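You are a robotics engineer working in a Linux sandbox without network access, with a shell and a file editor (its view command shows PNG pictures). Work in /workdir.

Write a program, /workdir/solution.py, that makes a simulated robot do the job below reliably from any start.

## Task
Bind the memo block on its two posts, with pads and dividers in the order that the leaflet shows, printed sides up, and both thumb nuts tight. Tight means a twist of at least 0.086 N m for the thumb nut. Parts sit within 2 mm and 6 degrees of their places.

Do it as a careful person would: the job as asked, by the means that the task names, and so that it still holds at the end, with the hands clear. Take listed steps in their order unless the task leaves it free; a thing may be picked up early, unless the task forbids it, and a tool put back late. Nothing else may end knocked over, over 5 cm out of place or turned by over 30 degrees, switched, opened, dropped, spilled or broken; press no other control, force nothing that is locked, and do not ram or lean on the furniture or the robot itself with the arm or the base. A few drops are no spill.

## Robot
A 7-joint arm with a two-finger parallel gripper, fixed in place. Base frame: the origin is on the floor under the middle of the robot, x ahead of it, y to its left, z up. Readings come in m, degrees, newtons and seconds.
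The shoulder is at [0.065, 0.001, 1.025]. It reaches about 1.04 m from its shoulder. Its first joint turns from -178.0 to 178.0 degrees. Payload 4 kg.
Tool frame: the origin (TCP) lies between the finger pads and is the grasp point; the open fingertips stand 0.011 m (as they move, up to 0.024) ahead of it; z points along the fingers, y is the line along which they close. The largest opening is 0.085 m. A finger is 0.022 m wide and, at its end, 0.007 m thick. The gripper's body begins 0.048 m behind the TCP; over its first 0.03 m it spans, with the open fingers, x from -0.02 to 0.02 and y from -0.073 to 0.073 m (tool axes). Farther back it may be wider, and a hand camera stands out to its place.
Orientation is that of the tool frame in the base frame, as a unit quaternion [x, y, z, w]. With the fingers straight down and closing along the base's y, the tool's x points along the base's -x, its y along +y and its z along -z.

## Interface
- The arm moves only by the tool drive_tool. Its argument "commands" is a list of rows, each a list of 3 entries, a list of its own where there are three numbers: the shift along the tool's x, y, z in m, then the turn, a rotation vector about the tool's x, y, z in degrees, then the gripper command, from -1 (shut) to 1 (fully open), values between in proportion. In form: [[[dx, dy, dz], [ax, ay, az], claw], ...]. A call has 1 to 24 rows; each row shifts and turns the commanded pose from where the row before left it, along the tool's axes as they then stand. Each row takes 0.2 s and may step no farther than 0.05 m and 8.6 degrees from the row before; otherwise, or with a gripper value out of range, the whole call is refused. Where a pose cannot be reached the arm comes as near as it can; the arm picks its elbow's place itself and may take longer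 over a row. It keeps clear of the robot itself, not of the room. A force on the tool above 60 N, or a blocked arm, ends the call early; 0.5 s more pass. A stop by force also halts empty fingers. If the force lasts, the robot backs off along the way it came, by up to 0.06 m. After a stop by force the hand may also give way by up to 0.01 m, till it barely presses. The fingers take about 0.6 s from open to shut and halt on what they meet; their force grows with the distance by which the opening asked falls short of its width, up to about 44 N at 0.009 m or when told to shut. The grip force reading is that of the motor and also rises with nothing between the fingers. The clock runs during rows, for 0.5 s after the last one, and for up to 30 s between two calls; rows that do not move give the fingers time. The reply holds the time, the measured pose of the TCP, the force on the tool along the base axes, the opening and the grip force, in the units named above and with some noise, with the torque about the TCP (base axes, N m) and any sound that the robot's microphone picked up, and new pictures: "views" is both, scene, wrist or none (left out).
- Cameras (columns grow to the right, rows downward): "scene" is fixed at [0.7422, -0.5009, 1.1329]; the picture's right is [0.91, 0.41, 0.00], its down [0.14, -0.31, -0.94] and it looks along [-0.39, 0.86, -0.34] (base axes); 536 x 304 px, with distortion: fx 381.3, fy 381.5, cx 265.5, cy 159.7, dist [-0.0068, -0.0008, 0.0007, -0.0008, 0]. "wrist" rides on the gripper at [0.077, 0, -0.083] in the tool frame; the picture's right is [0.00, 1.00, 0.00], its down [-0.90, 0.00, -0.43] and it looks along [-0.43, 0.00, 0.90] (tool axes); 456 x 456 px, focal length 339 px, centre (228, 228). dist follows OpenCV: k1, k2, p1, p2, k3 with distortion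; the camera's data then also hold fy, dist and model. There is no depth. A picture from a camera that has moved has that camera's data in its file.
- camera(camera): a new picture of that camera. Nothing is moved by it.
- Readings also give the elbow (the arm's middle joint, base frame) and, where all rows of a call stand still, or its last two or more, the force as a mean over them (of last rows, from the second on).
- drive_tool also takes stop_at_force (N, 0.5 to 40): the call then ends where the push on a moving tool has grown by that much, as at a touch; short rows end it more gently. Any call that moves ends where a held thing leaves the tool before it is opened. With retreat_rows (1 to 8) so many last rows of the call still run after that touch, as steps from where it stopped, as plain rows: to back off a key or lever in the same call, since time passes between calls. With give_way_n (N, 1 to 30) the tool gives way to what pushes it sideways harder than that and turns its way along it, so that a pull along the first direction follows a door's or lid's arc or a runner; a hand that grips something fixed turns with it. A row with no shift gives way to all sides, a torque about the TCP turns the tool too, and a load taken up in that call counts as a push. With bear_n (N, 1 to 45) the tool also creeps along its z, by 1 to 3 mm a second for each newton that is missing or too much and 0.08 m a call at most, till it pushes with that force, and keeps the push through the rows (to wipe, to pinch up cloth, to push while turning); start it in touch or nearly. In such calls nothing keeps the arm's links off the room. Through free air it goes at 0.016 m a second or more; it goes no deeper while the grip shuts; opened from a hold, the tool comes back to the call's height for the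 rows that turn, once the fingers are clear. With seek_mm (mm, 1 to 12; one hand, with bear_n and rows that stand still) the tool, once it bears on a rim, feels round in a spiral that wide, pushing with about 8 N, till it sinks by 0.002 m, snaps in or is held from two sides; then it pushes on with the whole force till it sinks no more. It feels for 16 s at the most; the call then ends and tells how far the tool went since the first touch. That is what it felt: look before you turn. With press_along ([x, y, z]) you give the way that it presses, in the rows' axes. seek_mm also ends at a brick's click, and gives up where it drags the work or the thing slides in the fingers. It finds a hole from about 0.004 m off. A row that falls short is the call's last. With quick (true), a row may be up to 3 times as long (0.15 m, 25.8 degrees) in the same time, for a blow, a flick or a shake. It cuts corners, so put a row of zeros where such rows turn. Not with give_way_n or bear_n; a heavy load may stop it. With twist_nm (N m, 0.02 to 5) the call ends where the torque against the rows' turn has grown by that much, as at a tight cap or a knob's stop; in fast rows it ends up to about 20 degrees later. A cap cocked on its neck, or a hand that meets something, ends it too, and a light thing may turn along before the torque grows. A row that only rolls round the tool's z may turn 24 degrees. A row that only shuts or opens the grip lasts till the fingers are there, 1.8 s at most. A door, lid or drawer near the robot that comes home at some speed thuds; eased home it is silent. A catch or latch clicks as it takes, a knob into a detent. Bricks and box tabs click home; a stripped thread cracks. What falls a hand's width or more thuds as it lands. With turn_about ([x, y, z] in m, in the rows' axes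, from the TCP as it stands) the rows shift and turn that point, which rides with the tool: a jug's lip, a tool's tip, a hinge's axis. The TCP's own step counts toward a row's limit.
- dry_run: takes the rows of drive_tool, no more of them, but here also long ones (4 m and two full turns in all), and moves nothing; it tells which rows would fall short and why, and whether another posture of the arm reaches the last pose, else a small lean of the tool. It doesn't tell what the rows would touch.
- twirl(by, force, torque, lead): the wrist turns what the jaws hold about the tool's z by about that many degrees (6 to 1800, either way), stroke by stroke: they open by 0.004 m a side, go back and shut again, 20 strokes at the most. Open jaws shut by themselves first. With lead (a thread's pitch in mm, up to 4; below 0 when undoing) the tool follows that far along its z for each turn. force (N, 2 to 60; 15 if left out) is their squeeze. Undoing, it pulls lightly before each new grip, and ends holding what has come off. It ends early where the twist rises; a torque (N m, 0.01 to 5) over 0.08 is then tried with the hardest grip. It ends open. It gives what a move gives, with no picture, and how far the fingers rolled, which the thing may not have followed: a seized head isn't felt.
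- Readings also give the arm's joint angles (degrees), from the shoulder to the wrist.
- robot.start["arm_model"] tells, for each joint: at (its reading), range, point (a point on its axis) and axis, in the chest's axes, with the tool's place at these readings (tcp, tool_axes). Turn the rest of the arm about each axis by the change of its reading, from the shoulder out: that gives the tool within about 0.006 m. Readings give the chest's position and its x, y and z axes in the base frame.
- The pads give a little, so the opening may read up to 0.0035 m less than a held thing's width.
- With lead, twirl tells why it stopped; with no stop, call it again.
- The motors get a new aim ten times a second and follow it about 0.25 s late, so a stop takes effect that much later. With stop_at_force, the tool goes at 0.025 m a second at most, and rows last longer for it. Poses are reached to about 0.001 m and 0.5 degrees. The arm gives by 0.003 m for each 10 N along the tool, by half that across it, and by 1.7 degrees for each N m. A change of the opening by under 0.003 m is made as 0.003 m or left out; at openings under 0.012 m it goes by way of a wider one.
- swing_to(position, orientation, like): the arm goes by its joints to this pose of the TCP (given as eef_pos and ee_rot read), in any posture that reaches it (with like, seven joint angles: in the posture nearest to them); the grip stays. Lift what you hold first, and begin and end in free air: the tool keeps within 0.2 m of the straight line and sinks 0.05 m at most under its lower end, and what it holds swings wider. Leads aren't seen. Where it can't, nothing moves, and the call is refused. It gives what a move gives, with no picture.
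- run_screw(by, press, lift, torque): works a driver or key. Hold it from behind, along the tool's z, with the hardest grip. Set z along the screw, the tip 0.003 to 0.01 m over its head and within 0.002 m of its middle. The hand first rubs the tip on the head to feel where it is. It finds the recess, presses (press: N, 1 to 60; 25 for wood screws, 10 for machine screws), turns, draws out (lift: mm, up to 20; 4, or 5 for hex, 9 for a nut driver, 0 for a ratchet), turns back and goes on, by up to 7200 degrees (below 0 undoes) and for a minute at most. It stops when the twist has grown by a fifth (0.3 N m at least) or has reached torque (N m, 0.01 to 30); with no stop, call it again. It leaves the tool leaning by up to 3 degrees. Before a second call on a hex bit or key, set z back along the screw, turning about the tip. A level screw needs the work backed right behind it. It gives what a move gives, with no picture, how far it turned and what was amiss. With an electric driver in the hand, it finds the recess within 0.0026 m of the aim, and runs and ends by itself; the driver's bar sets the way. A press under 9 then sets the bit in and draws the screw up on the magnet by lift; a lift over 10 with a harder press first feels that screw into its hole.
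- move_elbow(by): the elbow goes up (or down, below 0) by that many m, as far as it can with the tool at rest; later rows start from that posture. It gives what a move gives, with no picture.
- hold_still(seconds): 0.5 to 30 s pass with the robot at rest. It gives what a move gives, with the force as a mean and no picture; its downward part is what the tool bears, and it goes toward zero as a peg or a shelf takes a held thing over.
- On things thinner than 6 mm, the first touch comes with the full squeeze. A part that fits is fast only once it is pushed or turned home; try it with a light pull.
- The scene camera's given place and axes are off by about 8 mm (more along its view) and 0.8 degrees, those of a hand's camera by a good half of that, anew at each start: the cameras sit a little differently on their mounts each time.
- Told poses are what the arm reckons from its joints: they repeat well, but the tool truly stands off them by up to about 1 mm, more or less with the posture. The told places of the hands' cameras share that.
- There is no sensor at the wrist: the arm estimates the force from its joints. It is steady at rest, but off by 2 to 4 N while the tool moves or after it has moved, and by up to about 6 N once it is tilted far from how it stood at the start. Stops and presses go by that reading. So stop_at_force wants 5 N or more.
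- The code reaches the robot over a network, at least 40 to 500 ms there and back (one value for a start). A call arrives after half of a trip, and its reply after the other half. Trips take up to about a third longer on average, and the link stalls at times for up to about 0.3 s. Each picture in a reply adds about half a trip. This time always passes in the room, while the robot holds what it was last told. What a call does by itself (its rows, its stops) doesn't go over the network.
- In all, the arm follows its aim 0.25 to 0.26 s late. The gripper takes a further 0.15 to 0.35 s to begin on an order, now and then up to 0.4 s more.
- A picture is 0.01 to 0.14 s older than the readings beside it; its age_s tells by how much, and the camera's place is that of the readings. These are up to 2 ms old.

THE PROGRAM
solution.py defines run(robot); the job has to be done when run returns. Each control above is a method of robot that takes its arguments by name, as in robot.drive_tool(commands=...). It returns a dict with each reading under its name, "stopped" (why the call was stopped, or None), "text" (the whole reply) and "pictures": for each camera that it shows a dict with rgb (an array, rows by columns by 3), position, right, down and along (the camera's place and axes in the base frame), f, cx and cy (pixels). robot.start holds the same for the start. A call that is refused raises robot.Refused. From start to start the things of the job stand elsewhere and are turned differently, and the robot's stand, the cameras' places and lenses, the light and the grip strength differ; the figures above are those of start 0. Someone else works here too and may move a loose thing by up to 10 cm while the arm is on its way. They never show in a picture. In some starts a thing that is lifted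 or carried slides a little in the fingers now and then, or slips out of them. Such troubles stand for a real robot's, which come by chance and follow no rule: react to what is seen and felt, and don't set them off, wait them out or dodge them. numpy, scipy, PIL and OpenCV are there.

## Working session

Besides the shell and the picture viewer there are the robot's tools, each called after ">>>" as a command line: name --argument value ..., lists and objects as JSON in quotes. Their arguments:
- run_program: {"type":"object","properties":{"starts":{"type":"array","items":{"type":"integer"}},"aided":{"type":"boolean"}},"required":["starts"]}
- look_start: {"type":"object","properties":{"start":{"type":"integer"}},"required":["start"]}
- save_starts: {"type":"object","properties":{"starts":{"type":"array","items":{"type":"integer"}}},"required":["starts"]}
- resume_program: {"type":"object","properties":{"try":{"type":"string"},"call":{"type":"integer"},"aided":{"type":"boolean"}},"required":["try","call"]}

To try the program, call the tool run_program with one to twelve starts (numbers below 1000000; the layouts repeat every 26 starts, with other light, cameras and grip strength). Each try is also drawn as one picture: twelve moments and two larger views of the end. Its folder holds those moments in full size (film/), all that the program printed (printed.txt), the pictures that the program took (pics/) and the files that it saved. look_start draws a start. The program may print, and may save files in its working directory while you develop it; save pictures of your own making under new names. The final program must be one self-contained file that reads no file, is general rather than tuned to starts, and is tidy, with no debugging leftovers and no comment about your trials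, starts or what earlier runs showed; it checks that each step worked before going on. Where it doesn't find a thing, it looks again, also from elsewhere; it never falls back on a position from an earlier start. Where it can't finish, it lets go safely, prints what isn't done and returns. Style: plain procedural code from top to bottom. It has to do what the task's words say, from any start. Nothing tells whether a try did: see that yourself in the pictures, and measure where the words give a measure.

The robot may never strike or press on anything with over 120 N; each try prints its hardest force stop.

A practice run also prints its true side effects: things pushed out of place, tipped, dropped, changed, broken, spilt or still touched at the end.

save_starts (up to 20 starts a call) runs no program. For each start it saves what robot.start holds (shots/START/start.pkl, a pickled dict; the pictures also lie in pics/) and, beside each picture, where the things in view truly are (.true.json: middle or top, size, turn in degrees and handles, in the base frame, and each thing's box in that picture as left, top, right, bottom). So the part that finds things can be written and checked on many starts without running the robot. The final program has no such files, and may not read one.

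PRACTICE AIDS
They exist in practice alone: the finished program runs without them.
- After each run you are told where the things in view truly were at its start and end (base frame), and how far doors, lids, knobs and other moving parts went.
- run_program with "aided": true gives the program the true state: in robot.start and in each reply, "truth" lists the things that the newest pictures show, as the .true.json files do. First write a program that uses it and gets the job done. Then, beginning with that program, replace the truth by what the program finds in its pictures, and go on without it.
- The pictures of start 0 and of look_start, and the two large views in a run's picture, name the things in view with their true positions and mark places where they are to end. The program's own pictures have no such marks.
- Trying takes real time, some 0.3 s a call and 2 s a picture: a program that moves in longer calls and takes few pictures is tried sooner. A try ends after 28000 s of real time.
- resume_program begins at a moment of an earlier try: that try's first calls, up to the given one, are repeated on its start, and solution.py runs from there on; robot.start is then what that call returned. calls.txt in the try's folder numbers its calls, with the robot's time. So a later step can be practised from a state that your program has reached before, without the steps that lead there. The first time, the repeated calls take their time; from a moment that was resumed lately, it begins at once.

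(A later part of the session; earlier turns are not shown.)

```bash
cd /workdir && cat src/e_cam.py src/f_shapes.py src/g_see.py
```

```text
# ---------------------------------------------------------------- pictures

def make_view(picture, gap):
    """A picture with the told place of its camera and a mask of what the fingers leave free."""
    axes = Rotation.from_matrix(np.c_[picture['right'], picture['down'], picture['along']]).as_matrix()
    told = pose(picture['position'], axes)
    view = Record(rgb=np.asarray(picture['rgb'], np.float32), told=told, camera=told, f=picture['f'],
                  centre=np.array([picture['cx'], picture['cy']]) - 0.5)
    view.tool = told @ inverse(pose(CAMERA_AT, CAMERA_AXES))
    view.gap = gap
    return view


def project(view, points):
    local = apply(inverse(view.camera), points)
    return view.centre + view.f * local[..., :2] / np.maximum(local[..., 2:], 0.005)


def rays(camera, view, pixels):
    return unit(np.c_[(pixels - view.centre) / view.f, np.ones(len(pixels))] @ camera[:3, :3].T)


def sample(image, pixels):
    """The image's values at the pixels, which form an array of rows by columns by 2; zero outside."""
    return cv2.remap(image, pixels.astype(np.float32), None, cv2.INTER_LINEAR)


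def crossing(pair, mount):
    """For spots that two views share: by how much their rays miss each other, and where they cross."""
    A, B = nudged(pair.a.told, mount), nudged(pair.b.told, mount)
    ray_a, ray_b = rays(A, pair.a, pair.at_a), rays(B, pair.b, pair.at_b)
    normal, baseline = np.cross(ray_a, ray_b), B[:3, 3] - A[:3, 3]
    size = np.linalg.norm(normal, axis=1) + 1e-9
    depth = np.sum(np.cross(baseline, ray_b) * normal, axis=1) / size ** 2
    return normal @ baseline / size, A[:3, 3] + depth[:, None] * ray_a


def shared_spots(views):
    """Matches small features between all pairs of views."""
    sift = cv2.SIFT_create(contrastThreshold=0.015)
    spots, pairs = [], []
    for view in views:
        grey = cv2.cvtColor(view.rgb.astype(np.uint8), cv2.COLOR_RGB2GRAY)
        points, looks = sift.detectAndCompute(grey, cv2.erode(clear_of(view, ()), np.ones((15, 15))).astype(np.uint8))
        at = np.array([point.pt for point in points]) - 0.25
        for other, other_at, other_looks in spots:
            found = [m for m, second in cv2.BFMatcher().knnMatch(looks, other_looks, 2) if m.distance < 0.7 * second.distance]
            pair = Record(a=view, b=other, at_a=at[[m.queryIdx for m in found]], at_b=other_at[[m.trainIdx for m in found]])
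            miss, places = crossing(pair, np.zeros(6))
            good = (abs(miss) < 0.02) & (abs(places[:, 2] - TABLE_Z - 0.13) < 0.17)
            good &= np.linalg.norm(places - view.told[:3, 3], axis=1) > 0.12
            pair.at_a, pair.at_b = pair.at_a[good], pair.at_b[good]
            pairs.append(pair)
        spots.append((view, at, looks))
    return [pair for pair in pairs if len(pair.at_a) > 3]


def find_fingertips(views):
    """The two open fingertips in the camera's told axes, and the rays along which the views show them."""
    view, shifts = views[0], grid((20, 20), 0.2)[..., :2].reshape(201, 201, 2)
    edges = np.mean([np.linalg.norm(np.gradient(v.rgb, axis=(0, 1)), axis=(0, 3)) ** 0.5 for v in views], axis=0)
    outline = np.vstack([np.linspace(start, end, 8) for start, end in FINGERTIP_EDGES])
    tips, seen = [], []
    for side in (-1, 1):
        points = apply(view.tool, (outline + (0, view.gap / 2, tip_ahead(view.gap))) * (1, side, 1))
        score = sum(sample(edges, pixel + shifts) for pixel in project(view, points))
        tips.append(points.mean(axis=0))
        seen.append(project(view, tips[-1]) + shifts.reshape(-1, 2)[np.argmax(score)])
    return apply(inverse(view.told), tips), rays(np.eye(4), view, np.array(seen))


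def fit_mount(views, pairs, level_pairs=(), level=0.0):
    """How the hand camera sits off its told place, as a shift and a turn in its own axes.
    The shared spots tell the turn, and with that the fingertips tell the shift. Spots of level pairs lie at that height."""
    def mount_with(turned):
        across = [np.eye(3) - np.outer(ray, ray) for ray in Rotation.from_rotvec(turned).apply(sights)]
        return np.r_[np.linalg.solve(sum(across), across[0] @ tips[0] + across[1] @ tips[1]), turned]

    def misses(turned):
        mount = mount_with(turned)
        heights = [crossing(pair, mount)[1][:, 2] - level for pair in level_pairs]
        apart = [crossing(pair, mount)[0] for pair in [*pairs, *level_pairs]]
        return np.concatenate(apart + heights + [turned / 40]) / MM

    mount = np.zeros(6)
    for tolerance in (4.0, 1.0, 0.3):
        tips, sights = find_fingertips(views)
        mount = mount_with(least_squares(misses, mount[3:], loss='cauchy', f_scale=tolerance, x_scale=0.01).x)
        for view in views:
            view.camera = nudged(view.told, mount)
    return mount




# ---------------------------------------------------------------- the things of the job

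def straight_rim(start, end, spacing):
    """Points along an edge that has the thing on its left, and their outward normals."""
    start, end = np.array([*start, 0.0]), np.array([*end, 0.0])
    count = max(2, int(np.linalg.norm(end - start) / spacing))
    points = start + np.linspace(0, 1, count + 2)[1:-1, None] * (end - start)
    return np.c_[points, np.tile(unit(np.cross(end - start, UP)), (count, 1))]


def round_rim(middle, radius, count, outward):
    spokes = np.array([toward(a) for a in np.arange(count) * 360 / count])
    return np.c_[np.array([*middle, 0.0]) + radius * spokes, spokes * outward]


def make_thing(name, colours, size, holes=(), bore=0.0031, tab=None):
    """A flat thing. Its pose is that of the middle of its top face; x is its length, and holes lie toward +y."""
    x, y = size[0] / 2, size[1] / 2
    bulge = [] if tab is None else [(tab - 0.012, -y), (tab - 0.012, -y - 0.008), (tab + 0.012, -y - 0.008), (tab + 0.012, -y)]
    corners = [(-x, -y), *bulge, (x, -y), (x, y), (-x, y)]
    rim = [straight_rim(a, b, x / 20) for a, b in zip(corners, corners[1:] + corners[:1])]
    if name == 'nut':
        rim = [round_rim((0, 0), x - 0.5 * MM, 48, 1)]
    shades = PALE if name in ('white', 'cover', 'strip', 'nut', 'base') else ()
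    return Record(name=name, colours=[LABELS.index(c) for c in colours], shades=[LABELS.index(c) for c in shades],
                  half=np.array([x, y]), thick=size[2], tab=tab, holes=np.array([(*h, 0.0) for h in holes]), rim=np.vstack(rim),
                  bores=np.vstack([np.zeros((0, 6))] + [round_rim(h, bore, 16, -1) for h in holes]),
                  pose=None, last_seen=None, upside_down=False, failed=[])


def make_parts():
    """The flat parts that go on the posts, by name."""
    holes = [(-POST_X, HOLE_Y), (POST_X, HOLE_Y)]
    parts = [make_thing(colour, [colour] + ['brass'] * (colour == 'yellow'), (0.12, 0.052, 0.004), holes) for colour in PADS]
    parts += [make_thing(colour, [colour] + ['glare'] * (colour == 'white'), (0.12, 0.052, 0.002), holes, tab=tab)
              for colour, tab in TAB_MIDDLES.items()]
    parts += [make_thing('cover', ['cream', 'glare'], (0.12, 0.052, 0.0024), holes),
              make_thing('strip', BRASSY, (0.112, 0.014, 0.002), [(-POST_X, 0), (POST_X, 0)], bore=0.0033)]
    return {part.name: part for part in parts}


def make_nut():
    return make_thing('nut', (*BRASSY, 'cream', 'white', 'orange'), (0.022, 0.022, 0.013))


def turn_face(thing):
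    """Notes that the thing's other face is up, and so its tab toward the other end."""
    thing.upside_down, thing.rim, thing.tab = not thing.upside_down, thing.rim * (-1, 1, 1, -1, 1, 1), thing.tab and -thing.tab


def grid(half, spacing):
    """Points that fill a rectangle about the origin, as rows by columns by 3."""
    x, y = (np.linspace(-h, h, 2 * int(round(h / spacing)) + 1) for h in half)
    return np.dstack([*np.meshgrid(x, y), np.zeros((len(y), len(x)))])


def corners_of(low, high):
    return np.array([(x, y, z) for x in (low[0], high[0]) for y in (low[1], high[1]) for z in (low[2], high[2])])


def box_of(thing, T):
    below = thing.half + [0, 0.008 * (thing.tab is not None)]
    return apply(T, corners_of([*-below, -thing.thick], [*thing.half, 0]))


def finger_boxes(gap):
    """The corners of the boxes that hold the fingers, in the tool's axes."""
    tip, inner = tip_ahead(gap), gap / 2
    boxes = [corners_of((-0.011, inner, tip - 0.038), (0.011, inner + 0.007, tip)),
             corners_of((-0.011, inner + 0.007, tip - 0.045), (0.011, inner + 0.018, tip - 0.014)),
             corners_of((-0.018, inner, tip - 0.075), (0.018, inner + 0.028, tip - 0.044))]
    return boxes + [box * [1, -1, 1] for box in boxes]


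# ---------------------------------------------------------------- colours

def log_colours(view):
    levels = np.log(cv2.GaussianBlur(view.rgb, (0, 0), 0.7) + 6)
    return np.dstack([levels[..., 0] - levels[..., 1], levels[..., 2] - levels[..., 1], levels[..., 1]])


def table_colour(views):
    """The green of the table in this light: the commonest greenish colour of the views."""
    pixels = np.vstack([log_colours(view)[::4, ::4].reshape(-1, 3) for view in views])
    pixels = pixels[(pixels[:, 0] < -0.04) & (pixels[:, 1] < -0.04) & (pixels[:, 2] > 4.0)]
    colour = np.median(pixels, axis=0)
    return np.median(pixels[np.linalg.norm(pixels[:, :2] - colour[:2], axis=1) < 0.06], axis=0)


def label_view(view, table):
    """Gives each pixel its odds of showing each colour. An overexposed channel may stand for more light than it shows."""
    red, blue, level = np.moveaxis(log_colours(view) - table.astype(np.float32), 2, 0)
    over = np.moveaxis(view.rgb - np.maximum(cv2.blur(view.rgb, (5, 5)).max(axis=(0, 1)), 225), 2, 0)
    glare = np.clip((np.median(over, axis=0) + 12) / 8, 0, 1) * np.clip((view.rgb.min(axis=2) - 180) / 30, 0, 1)
    trust = 1 - 0.8 * np.clip((over + 20) / 10, 0, 1) * np.clip((-over.min(axis=0) - 10) / 10, 0, 1)
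    spread, odds = 0.036 + 0.02 * np.clip(-level, 0, 2), []
    for name, shades in COLOURS.items():
        reds, blues, levels = np.array(shades, np.float32).T
        misses = np.array([np.interp(level, levels, reds) - red, 0 * level, np.interp(level, levels, blues) - blue], np.float32)
        brighter = -np.sum(misses * trust ** 2, axis=0) / np.sum(trust ** 2, axis=0)
        misses = np.minimum(misses + brighter, (misses + brighter) * trust)
        off = np.hypot(misses[0] - misses[1], misses[2] - misses[1])
        off = off / spread / (1 + 1.2 * np.hypot(reds[2] - 0.1, blues[2] - 0.05) * (name not in ('green', 'blue')))
        lit = level + np.maximum(brighter, 0) * (1 - trust[1])
        beyond = (lit - np.clip(lit, levels[0], levels[-1])) / 0.12
        odds.append((1 + (off ** 2 + beyond ** 2) / 6) ** -4)
    odds = np.array(odds) / (np.sum(odds, axis=0) + 0.004)
    glare *= 1 - odds[LABELS.index('pink')] - odds[LABELS.index('blue')]
    view.odds = np.round(np.concatenate([odds, glare[None]]) * 255).astype(np.uint8)


def odds_of(view, colours):
    return np.minimum(view.odds[colours].sum(axis=0, dtype=np.float32) / 255, 1)


def clear_of(view, boxes):
    """A mask of the pixels that neither the fingers nor these boxes hide. With None for the boxes, nothing is hidden."""
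    mask = np.ones(view.rgb.shape[:2], np.uint8)
    for box in [] if boxes is None else [*(apply(view.tool, b) for b in finger_boxes(view.gap)), *boxes]:
        depths = apply(inverse(view.camera), box)[:, 2] - 0.01
        cuts = [a + (b - a) * p / (p - q) for a, p in zip(box, depths) for b, q in zip(box, depths) if p > 0 > q]
        front = np.array([*box[depths > 0], *cuts])
        if len(front) > 2:
            cv2.fillConvexPoly(mask, cv2.convexHull(np.round(project(view, front)).astype(np.int32)), 0)
    return mask.astype(np.float32)
```

```bash
cd /workdir && cat src/h_find.py src/i_scene.py
```

```text
# ---------------------------------------------------------------- finding things in pictures

def mosaic(views, points, layers, hiders=()):
    """What the views show at these points: the mean of each layer (a picture made from a view), and where any view reaches."""
    sums, weights = np.zeros((len(layers), *points.shape[:2]), np.float32), np.zeros(points.shape[:2], np.float32)
    for view in views:
        pixels = project(view, points)
        weight = sample(clear_of(view, hiders), pixels)
        for total, layer in zip(sums, layers):
            total += weight * sample(layer(view), pixels)
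        weights += weight
    return (*(sums / np.maximum(weights, 1e-3)), weights > 0.5)


def stencils(thing, yaw, step, margin):
    """The thing's face and a band around it, as they lie at this yaw."""
    points = grid([np.ceil((np.hypot(*thing.half) + margin) / step) * step] * 2, step) @ turn('z', yaw)
    outside = (abs(points[..., :2]) - thing.half).max(axis=2)
    if thing.name == 'nut':
        outside = np.linalg.norm(points, axis=2) - thing.half[0]
    face, band = outside < -step / 4, (outside > step) & (outside < margin)
    return (face / face.sum()).astype(np.float32), (band / band.sum()).astype(np.float32)


def search(thing, points, face_score, band_score, yaws=None):
    """Slides the thing's outline over a mosaic of points; gives the best score and its pose."""
    step = points[0, 1, 0] - points[0, 0, 0]
    if yaws is None:
        yaws = [0] if thing.name == 'nut' else np.arange(0, 180, min(5, np.degrees(3 * step / thing.half[0])))
    found = []
    for yaw in yaws:
        face, band = stencils(thing, yaw, step, max(0.009, 4 * step))
        score = (cv2.filter2D(face_score, -1, face, borderType=cv2.BORDER_CONSTANT)
                 + cv2.filter2D(band_score, -1, band, borderType=cv2.BORDER_CONSTANT))
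        at = np.unravel_index(np.argmax(score), score.shape)
        found.append((float(score[at]), pose(points[at], turn('z', yaw))))
    return max(found, key=lambda entry: entry[0])


def edge_matches(thing, T, view, own, clear, reach, with_bores):
    """Looks across the thing's outline for the nearest edges at which its colour ends."""
    rim = np.vstack([thing.rim, thing.bores]) if with_bores else thing.rim
    points, normals = rim[:, :3].copy(), rim[:, 3:]
    side_shows = np.sum(normals * (apply(inverse(T), view.camera[:3, 3]) - points), axis=1) > 0
    top = project(view, apply(T, points))
    points[side_shows, 2] -= thing.thick * (thing.name not in ('nut', 'base'))
    pixels = project(view, apply(T, points))
    along = unit(project(view, apply(T, points + np.cross(UP, normals) * MM)) - pixels)
    across = along[:, ::-1] * [-1, 1]
    offsets = np.arange(-reach - 3, reach + 3.1, 0.5)
    lines = pixels[:, None] + offsets[:, None] * across[:, None]
    colours = sum(sample(view.rgb, lines + k * along[:, None]) for k in (-1, 0, 1)) / 3
    slope = np.linalg.norm(colours[:, 2:] - colours[:, :-2], axis=2)
    slope = np.pad(slope, ((0, 0), (1, 1)), mode='edge')
    inside = sample(own, lines)
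    inner, outer = (inside[:, :-12] + inside[:, 2:-10]) / 2, np.minimum(inside[:, 12:], inside[:, 10:-2])
    peak = (slope[:, 6:-6] >= slope[:, 5:-7]) & (slope[:, 6:-6] >= slope[:, 7:-5])
    score = peak * slope[:, 6:-6] * (0.1 + inner) * (1.25 - outer) / (1 + (offsets[6:-6] / reach) ** 2)
    rows, at = np.arange(len(points)), np.argmax(score, axis=1)
    before, middle, after = (slope[rows, at + 6 + k] for k in (-1, 0, 1))
    offset = offsets[at + 6] + 0.25 * (before - after) / np.minimum(before - 2 * middle + after, -1e-6)
    visible = sample(clear, lines[:, [0, len(offsets) // 2, -1]]).min(axis=1) > 0.99
    good = visible & (score[rows, at] > 3) & (inner[rows, at] > 0.2)
    side = np.abs(np.sum((pixels - top) * across, axis=1))
    weight = np.minimum(score[rows, at] / 12, 1) / (1 + np.minimum(side, 2))
    target = np.sum(pixels * across, axis=1) + offset
    return Record(view=view, points=points[good], across=across[good], target=target[good], weight=weight[good],
                  visible=visible.sum())


def fit(thing, T, views, hiders=(), slack=FREE, first_miss=0.008, with_bores=True):
    """Moves a pose till the thing's outline lies on the edges in the views; slack is how far it may be off, in its own axes.
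    Gives the pose and the share of the outline in sight that lies on edges."""
    looks = [(view, np.maximum(odds_of(view, thing.colours), 0.4 * odds_of(view, thing.shades)), clear_of(view, hiders)) for view in views]
    step, share = np.zeros(6), 0.0
    for miss in (first_miss, first_miss / 2, first_miss / 4, 0, 0):
        matches = []
        for view, own, clear in looks:
            reach = np.clip(round(miss * view.f / np.linalg.norm(view.camera[:3, 3] - T[:3, 3])), 2, 30)
            matches.append(edge_matches(thing, nudged(T, step), view, own, clear, reach, with_bores and miss < 0.003))

        def errors(step):
            moved = nudged(T, step)
            return [np.sum(project(m.view, apply(moved, m.points)) * m.across, axis=1) - m.target for m in matches]

        weights = np.concatenate([m.weight for m in matches])
        if len(weights) < 8:
            return T, 0.0
        for _ in range(4):
            error = np.concatenate(errors(step))
            slopes = np.array([np.concatenate(errors(step + d)) - error for d in np.eye(6) * 1e-5]).T / 1e-5
            trust = weights ** 2 / (1 + (error / (0.5 + 250 * miss)) ** 2)
            prior = np.diag(1 / np.square(slack))
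            step = step - np.linalg.solve(slopes.T @ (trust[:, None] * slopes) + prior, slopes.T @ (trust * error) + prior @ step)
        share = np.sum(abs(np.concatenate(errors(step))) < 1.2) / max(sum(m.visible for m in matches), len(thing.rim) / 3)
    return nudged(T, step), float(share)


def half_turned(T):
    return T @ pose(np.zeros(3), turn('z', 180))


def tab_share(thing, T, middle, views, hiders):
    """How much of a tab with its middle there would be of the thing's colours."""
    tab = grid((0.009, 0.002), 0.002) + [middle, -thing.half[1] - 0.005, 0]
    return mosaic(views, apply(T, tab), [lambda v: odds_of(v, thing.colours)], hiders)[0].mean()


def hole_evidence(thing, T, views, hiders=()):
    """How clearly the holes, and the tab if there is one, show where this pose has them."""
    spots = np.array([np.vstack([hole + round_rim((0, 0), radius, 12, 1)[:, :3] for radius in (0.001, 0.006)]) for hole in thing.holes])
    level, own, seen = mosaic(views, apply(T, spots), [lambda v: np.log(v.rgb.sum(axis=2) + 20),
                                                       lambda v: odds_of(v, thing.colours + thing.shades)], hiders)
    contrast = np.abs(np.median(level[:, 12:], axis=1) - level[:, :12].mean(axis=1)).clip(0, 0.4)
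    evidence = np.sum(contrast * own[:, 12:].mean(axis=1) * seen.all(axis=1))
    return evidence if thing.tab is None else evidence + 0.4 * tab_share(thing, T, thing.tab, views, hiders)


def face_share(thing, T, views, colours, hiders=(), extent=0.72):
    """The share of the thing's face in sight that has these colours."""
    shows, seen = mosaic(views, apply(T, grid(thing.half * extent, thing.half[1] / 8)), [lambda v: odds_of(v, colours)], hiders)
    return float(shows[seen].mean()) if seen.mean() > 0.1 else 0.0


def flowers_on(T, views, hiders):
    """For each third of a sheet that is in sight: whether it is speckled with colours, as the cover's printed side is."""
    layers = [lambda view, k=k: log_colours(view)[..., k].copy() for k in (0, 1)]
    *tints, seen = mosaic(views, apply(T, grid((0.056, 0.022), MM)), layers, hiders)
    speckle = np.hypot(*(cv2.GaussianBlur(tint, (0, 0), 1) - cv2.GaussianBlur(tint, (0, 0), 3) for tint in tints))
    seen = cv2.erode(seen.astype(np.uint8), np.ones((13, 13))) > 0
    least = 0.0024 / min(np.linalg.norm(view.camera[:3, 3] - T[:3, 3]) for view in views)
    return [np.percentile(third[shown], 70) > least for third, shown in zip(np.array_split(speckle, 3, 1), np.array_split(seen, 3, 1))
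            if shown.mean() > 0.4]


def lines_on(T, view):
    """How much darker than the paper a pad is where its ruled lines would be."""
    points = grid((0.052, 0.024), 0.0004)
    level, seen = mosaic([view], apply(T, points), [lambda v: np.log(v.rgb + 10).sum(axis=2)])
    dip, seen = (level[:-8] + level[8:]) / 2 - level[4:-4], seen[:-8] & seen[8:]
    profile = np.sum(dip.clip(-0.5, 0.5) * seen, axis=1) / np.maximum(seen.sum(axis=1), 1)
    return max(np.median(np.interp(way * RULED_LINES + shift, points[4:-4, 0, 1], profile))
               for way in (-1, 1) for shift in np.linspace(-0.0012, 0.0012, 13))


def post_scores(view, tip, shifts, length, clear):
    """How well the outline of a post lies on edges in the view, for each shift from the pose of its tip."""
    away = heading(apply(inverse(tip), view.camera[:3, 3])) + 180
    spots = [(0.0017, 0, angle) for angle in range(0, 360, 45)] + [(0.0025, 0.001, away + angle) for angle in range(-80, 81, 10)]
    spots += [(0.0025, down, away + angle) for angle in (-90, 90) for down in np.linspace(0.001, length - 0.001, 10)]
    normals = np.array([toward(angle) for _, _, angle in spots])
    points = np.array([radius * toward(angle) - down * UP for radius, down, angle in spots])
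    along = unit(project(view, apply(tip, points + np.cross(UP, normals) * MM)) - project(view, apply(tip, points)))
    pixels, across = project(view, apply(tip, points + shifts.reshape(-1, 1, 3))), 0.7 * along[:, ::-1] * [-1, 1]
    slope = np.linalg.norm(sample(view.rgb, pixels + across) - sample(view.rgb, pixels - across), axis=2)
    return np.mean(np.sqrt(slope) * sample(clear, pixels), axis=1).reshape(shifts.shape[:2])


# ---------------------------------------------------------------- the scene

def table_bearing(picture):
    """The direction of the green table, from the scene camera's picture."""
    view = make_view(picture, FULL_GAP)
    red, blue, level = np.moveaxis(log_colours(view), 2, 0)
    points = grid((0.9, 0.9), 0.01) + TABLE_Z * UP
    green = sample(((red < -0.06) & (blue < -0.06) & (level > 3.5)).astype(np.float32), project(view, points)) > 0.5
    spots = points[green & (abs(np.linalg.norm(points[..., :2], axis=2) - 0.6) < 0.3)]
    return np.percentile(heading((spots - SHOULDER).T), [4, 96]).mean()


def find_leaflet(job, views, pairs):
    """The leaflet is the leaning plane with the most spots on it."""
    spots = np.vstack([places[abs(miss) < 1.5 * MM] for miss, places in (crossing(pair, job.mount) for pair in pairs)])
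    spots = spots[spots[:, 2] > job.table_z + 0.04]
    if len(spots) < 15:
        return False
    threes = spots[np.random.default_rng(0).integers(len(spots), size=(400, 3))]
    normals = unit(np.cross(threes[:, 1] - threes[:, 0], threes[:, 2] - threes[:, 0]))
    on_plane = abs(np.einsum('kij,kj->ki', spots - threes[:, :1], normals)) < 3 * MM
    spots = spots[on_plane[np.argmax(on_plane.sum(axis=1) * (abs(abs(normals[:, 2]) - 0.5) < 0.3))]]
    normal = np.linalg.svd(spots - spots.mean(axis=0), full_matrices=False)[2][2]
    normal *= np.sign(normal[2])
    across = unit(np.cross(UP, normal))
    plane, points = pose(spots.mean(axis=0), np.c_[across, np.cross(normal, across), normal]), grid((0.4, 0.32), 0.004)
    paper, seen = mosaic(views, apply(plane, points), [lambda v: odds_of(v, job.leaflet.colours)])
    score, T = search(job.leaflet, points, (paper - 0.3) * seen, -paper, yaws=[0])
    job.leaflet.pose, share = fit(job.leaflet, plane @ T, views, first_miss=0.012)
    return score > 0.1 and share > 0.4


def read_order(job, view):
    """The pads and dividers in the order of the leaflet's steps 2 to 10, each of which draws its part above the rest."""
    tints = log_colours(view)[..., :2].copy()
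    paper = np.median(sample(tints, project(view, apply(job.leaflet.pose, grid((0.07, 0.006), 0.002) + [0.1, 0.135, 0]))), axis=(0, 1))
    drawn = []
    for cell in range(1, 10):
        patch = grid((0.02, 0.004), 0.001) + [0.0804 * (cell % 5 - 2) + 0.001, 0.081 - 0.0875 * (cell // 5), 0]
        drawn.append(np.median(sample(tints, project(view, apply(job.leaflet.pose, patch))), axis=(0, 1)) - paper)
    names = [*PADS, *TAB_MIDDLES]
    known = np.array([np.subtract(COLOURS[name][2], COLOURS['white'][2])[:2] for name in names])
    misfit = np.linalg.norm(np.array(drawn)[:, None] - known, axis=2)
    return [names[k] for k in linear_sum_assignment(misfit ** 2)[1]]


def map_table(job, views):
    """Finds the green table and the two boards on it, and lays a grid over it and its surroundings."""
    points = grid((0.7, 0.7), 0.004) + SHOULDER * [1, 1, 0] + 0.55 * toward(job.bearing) + job.table_z * UP
    layers = [lambda v, c=c: odds_of(v, c) for c in ([LABELS.index('table')], [LABELS.index('grey')], SHEET_COLOURS)]
    green, grey, other, seen = mosaic(views, points, layers, [leaflet_box(job)])
    patches = cv2.morphologyEx((green > 0.6).astype(np.uint8), cv2.MORPH_OPEN, np.ones((3, 3)))
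    count, numbers, stats, _ = cv2.connectedComponentsWithStats(patches)
    large = np.isin(numbers, [k for k in range(1, count) if stats[k, cv2.CC_STAT_AREA] > 300])
    spots, open_to_boards = [points[large]], seen & (cv2.distanceTransform((~large).astype(np.uint8), cv2.DIST_L2, 5) < 75)
    job.boards = []
    for _ in range(2):
        board = make_thing('board', ['grey'], (0.286, 0.264, BOARD_HEIGHT))
        score, T = search(board, points + BOARD_HEIGHT * UP, (1.5 * grey + other - 0.5) * open_to_boards, 0.3 * green - grey)
        ways = [fit(board, T @ pose(np.zeros(3), turn('z', yaw)), views, [leaflet_box(job)], LEVEL, 0.012) for yaw in (0, 90)]
        board.pose, share = max(ways, key=lambda entry: entry[1])
        if score > 0.3 and share > 0.25:
            job.boards.append(board)
            spots.append(box_of(board, board.pose))
            open_to_boards &= (abs(apply(inverse(board.pose), points)[..., :2]) > board.half).any(axis=2)
    outline = cv2.convexHull(np.vstack(spots)[:, :2].astype(np.float32))[:, 0]
    middle, half = (outline.max(axis=0) + outline.min(axis=0)) / 2, np.ptp(outline, axis=0) / 2 + 0.1
    job.points = grid(np.ceil(half / 0.002) * 0.002, 0.002) + [*middle, 0]
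    job.on_table = cv2.fillConvexPoly(np.zeros(job.points.shape[:2], np.uint8),
                                      ((outline - job.points[0, 0, :2]) / 0.002).astype(np.int32), 1)
    beside = cv2.distanceTransform(1 - job.on_table, cv2.DIST_L2, 5) < 50
    job.near_table = np.maximum(job.on_table, 0.4 * beside).astype(np.float32)


def stack_height(job):
    return sum(part.thick for part in job.stack)


def free_posts(job):
    return [x for x in (-POST_X, POST_X) if x not in job.nuts_on]


def leaflet_box(job):
    return apply(job.leaflet.pose, corners_of((-0.216, -0.156, -0.03), (0.216, 0.156, 0.004)))


def post_boxes(job):
    """Boxes around the posts and the nuts that are on them."""
    sizes = [(x, 0.014, 0.015) if x in job.nuts_on else (x, 0.0035, 0.001) for x in (-POST_X, POST_X)]
    return [apply(job.base.pose, corners_of((x - half, POST_Y - half, stack_height(job)), (x + half, POST_Y + half, POST_TOP + above)))
            for x, half, above in sizes]


def stack_boxes(job):
    box = corners_of((-0.062, -0.026, 0), (0.062, 0.03, stack_height(job) + MM))
    return post_boxes(job) + [apply(job.base.pose, box)] * bool(job.stack)


def scan(job, thing, views, height, hiders, near=None):
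    """Where on the table the views show the thing best, as a score and a level pose. Other parts may cover some of it."""
    points, allowed = job.points + height * UP, job.near_table
    if near is not None:
        allowed = allowed * (np.linalg.norm((points - near)[..., :2], axis=2) < 0.13 + thing.half[0])
    others = [c for c in SHEET_COLOURS if c not in thing.colours]
    own, other, seen = mosaic(views, points, [lambda v: odds_of(v, thing.colours), lambda v: odds_of(v, others)], hiders)
    spots = cv2.erode(((own > 0.4) & (allowed > 0)).astype(np.uint8), np.ones((2, 2)))
    if spots.sum() < 20:
        return 0.0, None
    left, top, width, length = cv2.boundingRect(spots)
    area = np.s_[max(top - 40, 0):top + length + 40, max(left - 40, 0):left + width + 40]
    face = (1.5 * own + 0.65 * other - 0.5) * seen * allowed
    return search(thing, points[area], face[area], -2 * (own * job.near_table)[area])


def right_way_round(thing, T, views, hiders):
    """The pose or its half turn, whichever has the holes where they show."""
    if not len(thing.holes):
        return T
    return max((T, half_turned(T)), key=lambda way: hole_evidence(thing, way, views, hiders))


def settle_pose(thing, T, views, hiders, slack):
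    """Fits a thing from a rough pose."""
    T = fit(thing, T, views, hiders, slack, 0.004 if thing.name == 'nut' else 0.008, with_bores=False)[0]
    return fit(thing, right_way_round(thing, T, views, hiders), views, hiders, slack, 0.004)


def laid_flat(job, thing, T, views, hiders):
    """A thing that seems to lie about flat on the table, a board or its rails lies exactly so."""
    levels = job.table_z + np.array([0, BOARD_HEIGHT, BOARD_HEIGHT + RAIL_HEIGHT]) + thing.thick
    level = levels[np.argmin(abs(levels - T[2, 3]))]
    if angle_between(T[:3, 2], UP) > 3 or abs(max(T[2, 3], levels[0]) - level) > 1.5 * MM:
        return T
    sight = T[:3, 3] - views[-1].camera[:3, 3]
    flat = pose(T[:3, 3] + sight * (level - T[2, 3]) / sight[2], turn('z', heading(T[:3, 0])))
    flat, share = fit(thing, flat, views, hiders, LEVEL, 0.003)
    return flat if T[2, 3] < levels[0] or share > fit(thing, T, views, hiders, FIXED, 0)[1] - 0.05 else T


def in_sight(thing, T, views, hiders=()):
    """The share of the thing's face that the views reach."""
    return mosaic(views, apply(T, grid(thing.half, thing.half[1] / 4)), [], hiders)[0].mean()


def on_base(job, T):
    return np.linalg.norm((T - job.base.pose)[:2, 3]) < 0.12 and T[2, 3] > job.base.pose[2, 3] + MM


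def look_alikes(job, thing):
    """Boxes around what could be mistaken for the thing: the leaflet, things that share a colour with it, and the glossy base."""
    rivals = {'strip': ('yellow', 'cover', 'white', 'nut'), 'nut': ('yellow', 'orange', 'cover', 'white', 'strip', 'nut')}
    boxes = [box_of(other, other.pose) for other in job.loose
             if other is not thing and other.pose is not None and other.name in rivals.get(thing.name, ())]
    boxes = [leaflet_box(job)] + [box + 0.003 * unit(box - box.mean(axis=0)) for box in boxes]
    if thing.pose is not None and on_base(job, thing.pose):
        return boxes + post_boxes(job)
    return boxes + [box_of(job.base, job.base.pose), *stack_boxes(job)] * (thing.pose is not None or bool(thing.shades))


def slack_for(thing, slack):
    """The narrow strip shows too little of its roll for a fit to go by, and a nut too little of its tilt."""
    return {'strip': (*slack[:3], 0.002, *slack[4:]), 'nut': UPRIGHT}.get(thing.name, slack)


def is_itself(job, thing, T, views, hiders):
    """Whether it is this thing that lies there. In strong light only its flowers tell the cover from the white divider."""
    if face_share(thing, T, views, thing.colours, hiders, 0.95) < 0.08:
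        return False
    if thing.name not in ('white', 'cover'):
        return True
    flowers = flowers_on(T, views, hiders)
    if len(flowers) > 1 and all(flowers):
        return thing.name == 'cover'
    return thing.name == 'white' or not any(other.name == 'white' and other.pose is not None
                                            and np.linalg.norm((other.pose - T)[:2, 3]) < 0.012 for other in job.loose)


def check_face(thing, view):
    """Finds out from a close view of an uncovered sheet which of its faces is up."""
    if thing.tab is not None:
        as_thought, mirrored = (tab_share(thing, thing.pose, way * thing.tab, [view], ()) for way in (1, -1))
        turned = mirrored > 0.6 and as_thought < 0.2
    elif thing.name in PADS:
        turned = thing.upside_down == (lines_on(thing.pose, view) > 0.03)
    else:
        flowers = flowers_on(thing.pose, [view], ()) if thing.name == 'cover' else []
        turned = len(flowers) > 1 and thing.upside_down == any(flowers)
    if turned:
        turn_face(thing)


def locate(job, thing, views):
    """Where the views show a loose thing. Its old pose holds if they don't reach there; with None it has gone from there."""
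    old, hidden, is_nut = thing.pose, look_alikes(job, thing), thing.name == 'nut'
    expected = old is not None and in_sight(thing, old, views, hidden) > (0.98 if is_nut else 0.6)
    for _ in range(3):
        score, T = scan(job, thing, views, job.table_z + 0.014 if old is None else old[2, 3], hidden, None if old is None else old[:3, 3])
        if score < (0.4 if is_nut else 0.12 if expected or old is None else 0.55):
            break
        seen = in_sight(thing, T, views, hidden)
        plain = face_share(thing, T, views, thing.colours, hidden) * seen > (0.45 if thing.name == 'cover' else 0.65)
        starts = [T] + [old] * bool(old is not None and np.linalg.norm(old[:2, 3] - T[:2, 3]) < 0.02)
        if seen < (0.98 if is_nut else 0.75) and (is_nut or len(starts) > 1):
            return old
        fits = [settle_pose(thing, start, views, hidden, slack_for(thing, FREE if plain else NEARLY_LEVEL)) for start in starts]
        T, share = max(fits, key=lambda entry: entry[1])
        thing.share = share
        if is_nut and (share < 0.5 or T[2, 3] < job.table_z + 0.004):
            return old
        if share > 0.2 and is_itself(job, thing, T, views, hidden):
            return laid_flat(job, thing, T, views, hidden)
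        hidden.append(box_of(thing, T))
    return None if expected else old


def refresh(job, views):
    """Brings the poses of the loose things up to date."""
    for thing in job.loose:
        thing.pose = locate(job, thing, views)
        if thing.pose is not None:
            thing.last_seen = thing.pose[:3, 3]


def top_of_block(job):
    """The topmost sheet of the stack, or else the base, and its place in the base's axes."""
    sheets = [part for part in job.stack if part.name != 'strip']
    return (sheets[-1], pose((0, POST_Y - HOLE_Y, sum(part.thick for part in sheets)))) if sheets else (job.base, np.eye(4))


def find_base(job, views, hiders=()):
    """Looks for the base in the views: by the topmost sheet on it, or else by its own outline and its posts."""
    hiders, (top, place) = [leaflet_box(job), *hiders], top_of_block(job)
    hiders += [box_of(board, board.pose) for board in job.boards if top is job.base]
    score, T = scan(job, top, views, job.table_z + BASE_HEIGHT + place[2, 3], hiders)
    if score < 0.3:
        return False
    T, share = settle_pose(top, T, views, hiders, LEVEL)
    posts = np.array([[(x, POST_Y, z) for z in np.linspace(0.015, POST_TOP, 12)] for x in (-POST_X, POST_X)])
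    brass = [lambda view: odds_of(view, [LABELS.index(c) for c in ('brass', 'yellow', 'orange')])]
    if not job.stack:
        T = max((T, half_turned(T)), key=lambda way: mosaic(views, apply(way, posts), brass, hiders)[0].mean())
    job.base.pose = T @ inverse(place) if share > 0.4 else job.base.pose
    return share > 0.4


def refit_base(job, view, hiders):
    """Tells whether the block stands about where it was thought to, and if so makes its pose exact by the free posts."""
    top, place = top_of_block(job)
    T, share = fit(top, job.base.pose @ place, [view], [*hiders, *post_boxes(job)], LEVEL, 0.004, with_bores=False)
    rough, shifts, clear = T @ inverse(place), grid((0.002, 0.002), 0.0001), clear_of(view, hiders)
    if share < 0.5:
        rough, share = fit(job.base, job.base.pose, [view], [*hiders, *stack_boxes(job)], LEVEL, 0.004)
    if share < 0.5 or np.linalg.norm(box_of(job.base, rough) - box_of(job.base, job.base.pose), axis=1).max() > 0.006:
        return False
    tips = [rough @ pose((x, POST_Y, POST_TOP)) for x in free_posts(job)]
    scores = [post_scores(view, tip, shifts, min(POST_TOP - stack_height(job), 0.02), clear) - np.sum((shifts / 0.003) ** 2, axis=2) for tip in tips]
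    column = np.argmax(sum(score.max(axis=0) for score in scores))
    found = [shifts[np.argmax(score[:, column]), column] for score in scores]
    twist = (found[-1][1] - found[0][1]) / (2 * POST_X)
    job.base.pose = rough @ pose(np.mean(found, axis=0) + (POST_Y * twist, 0, 0), turn('z', np.degrees(twist)))
    return True
```

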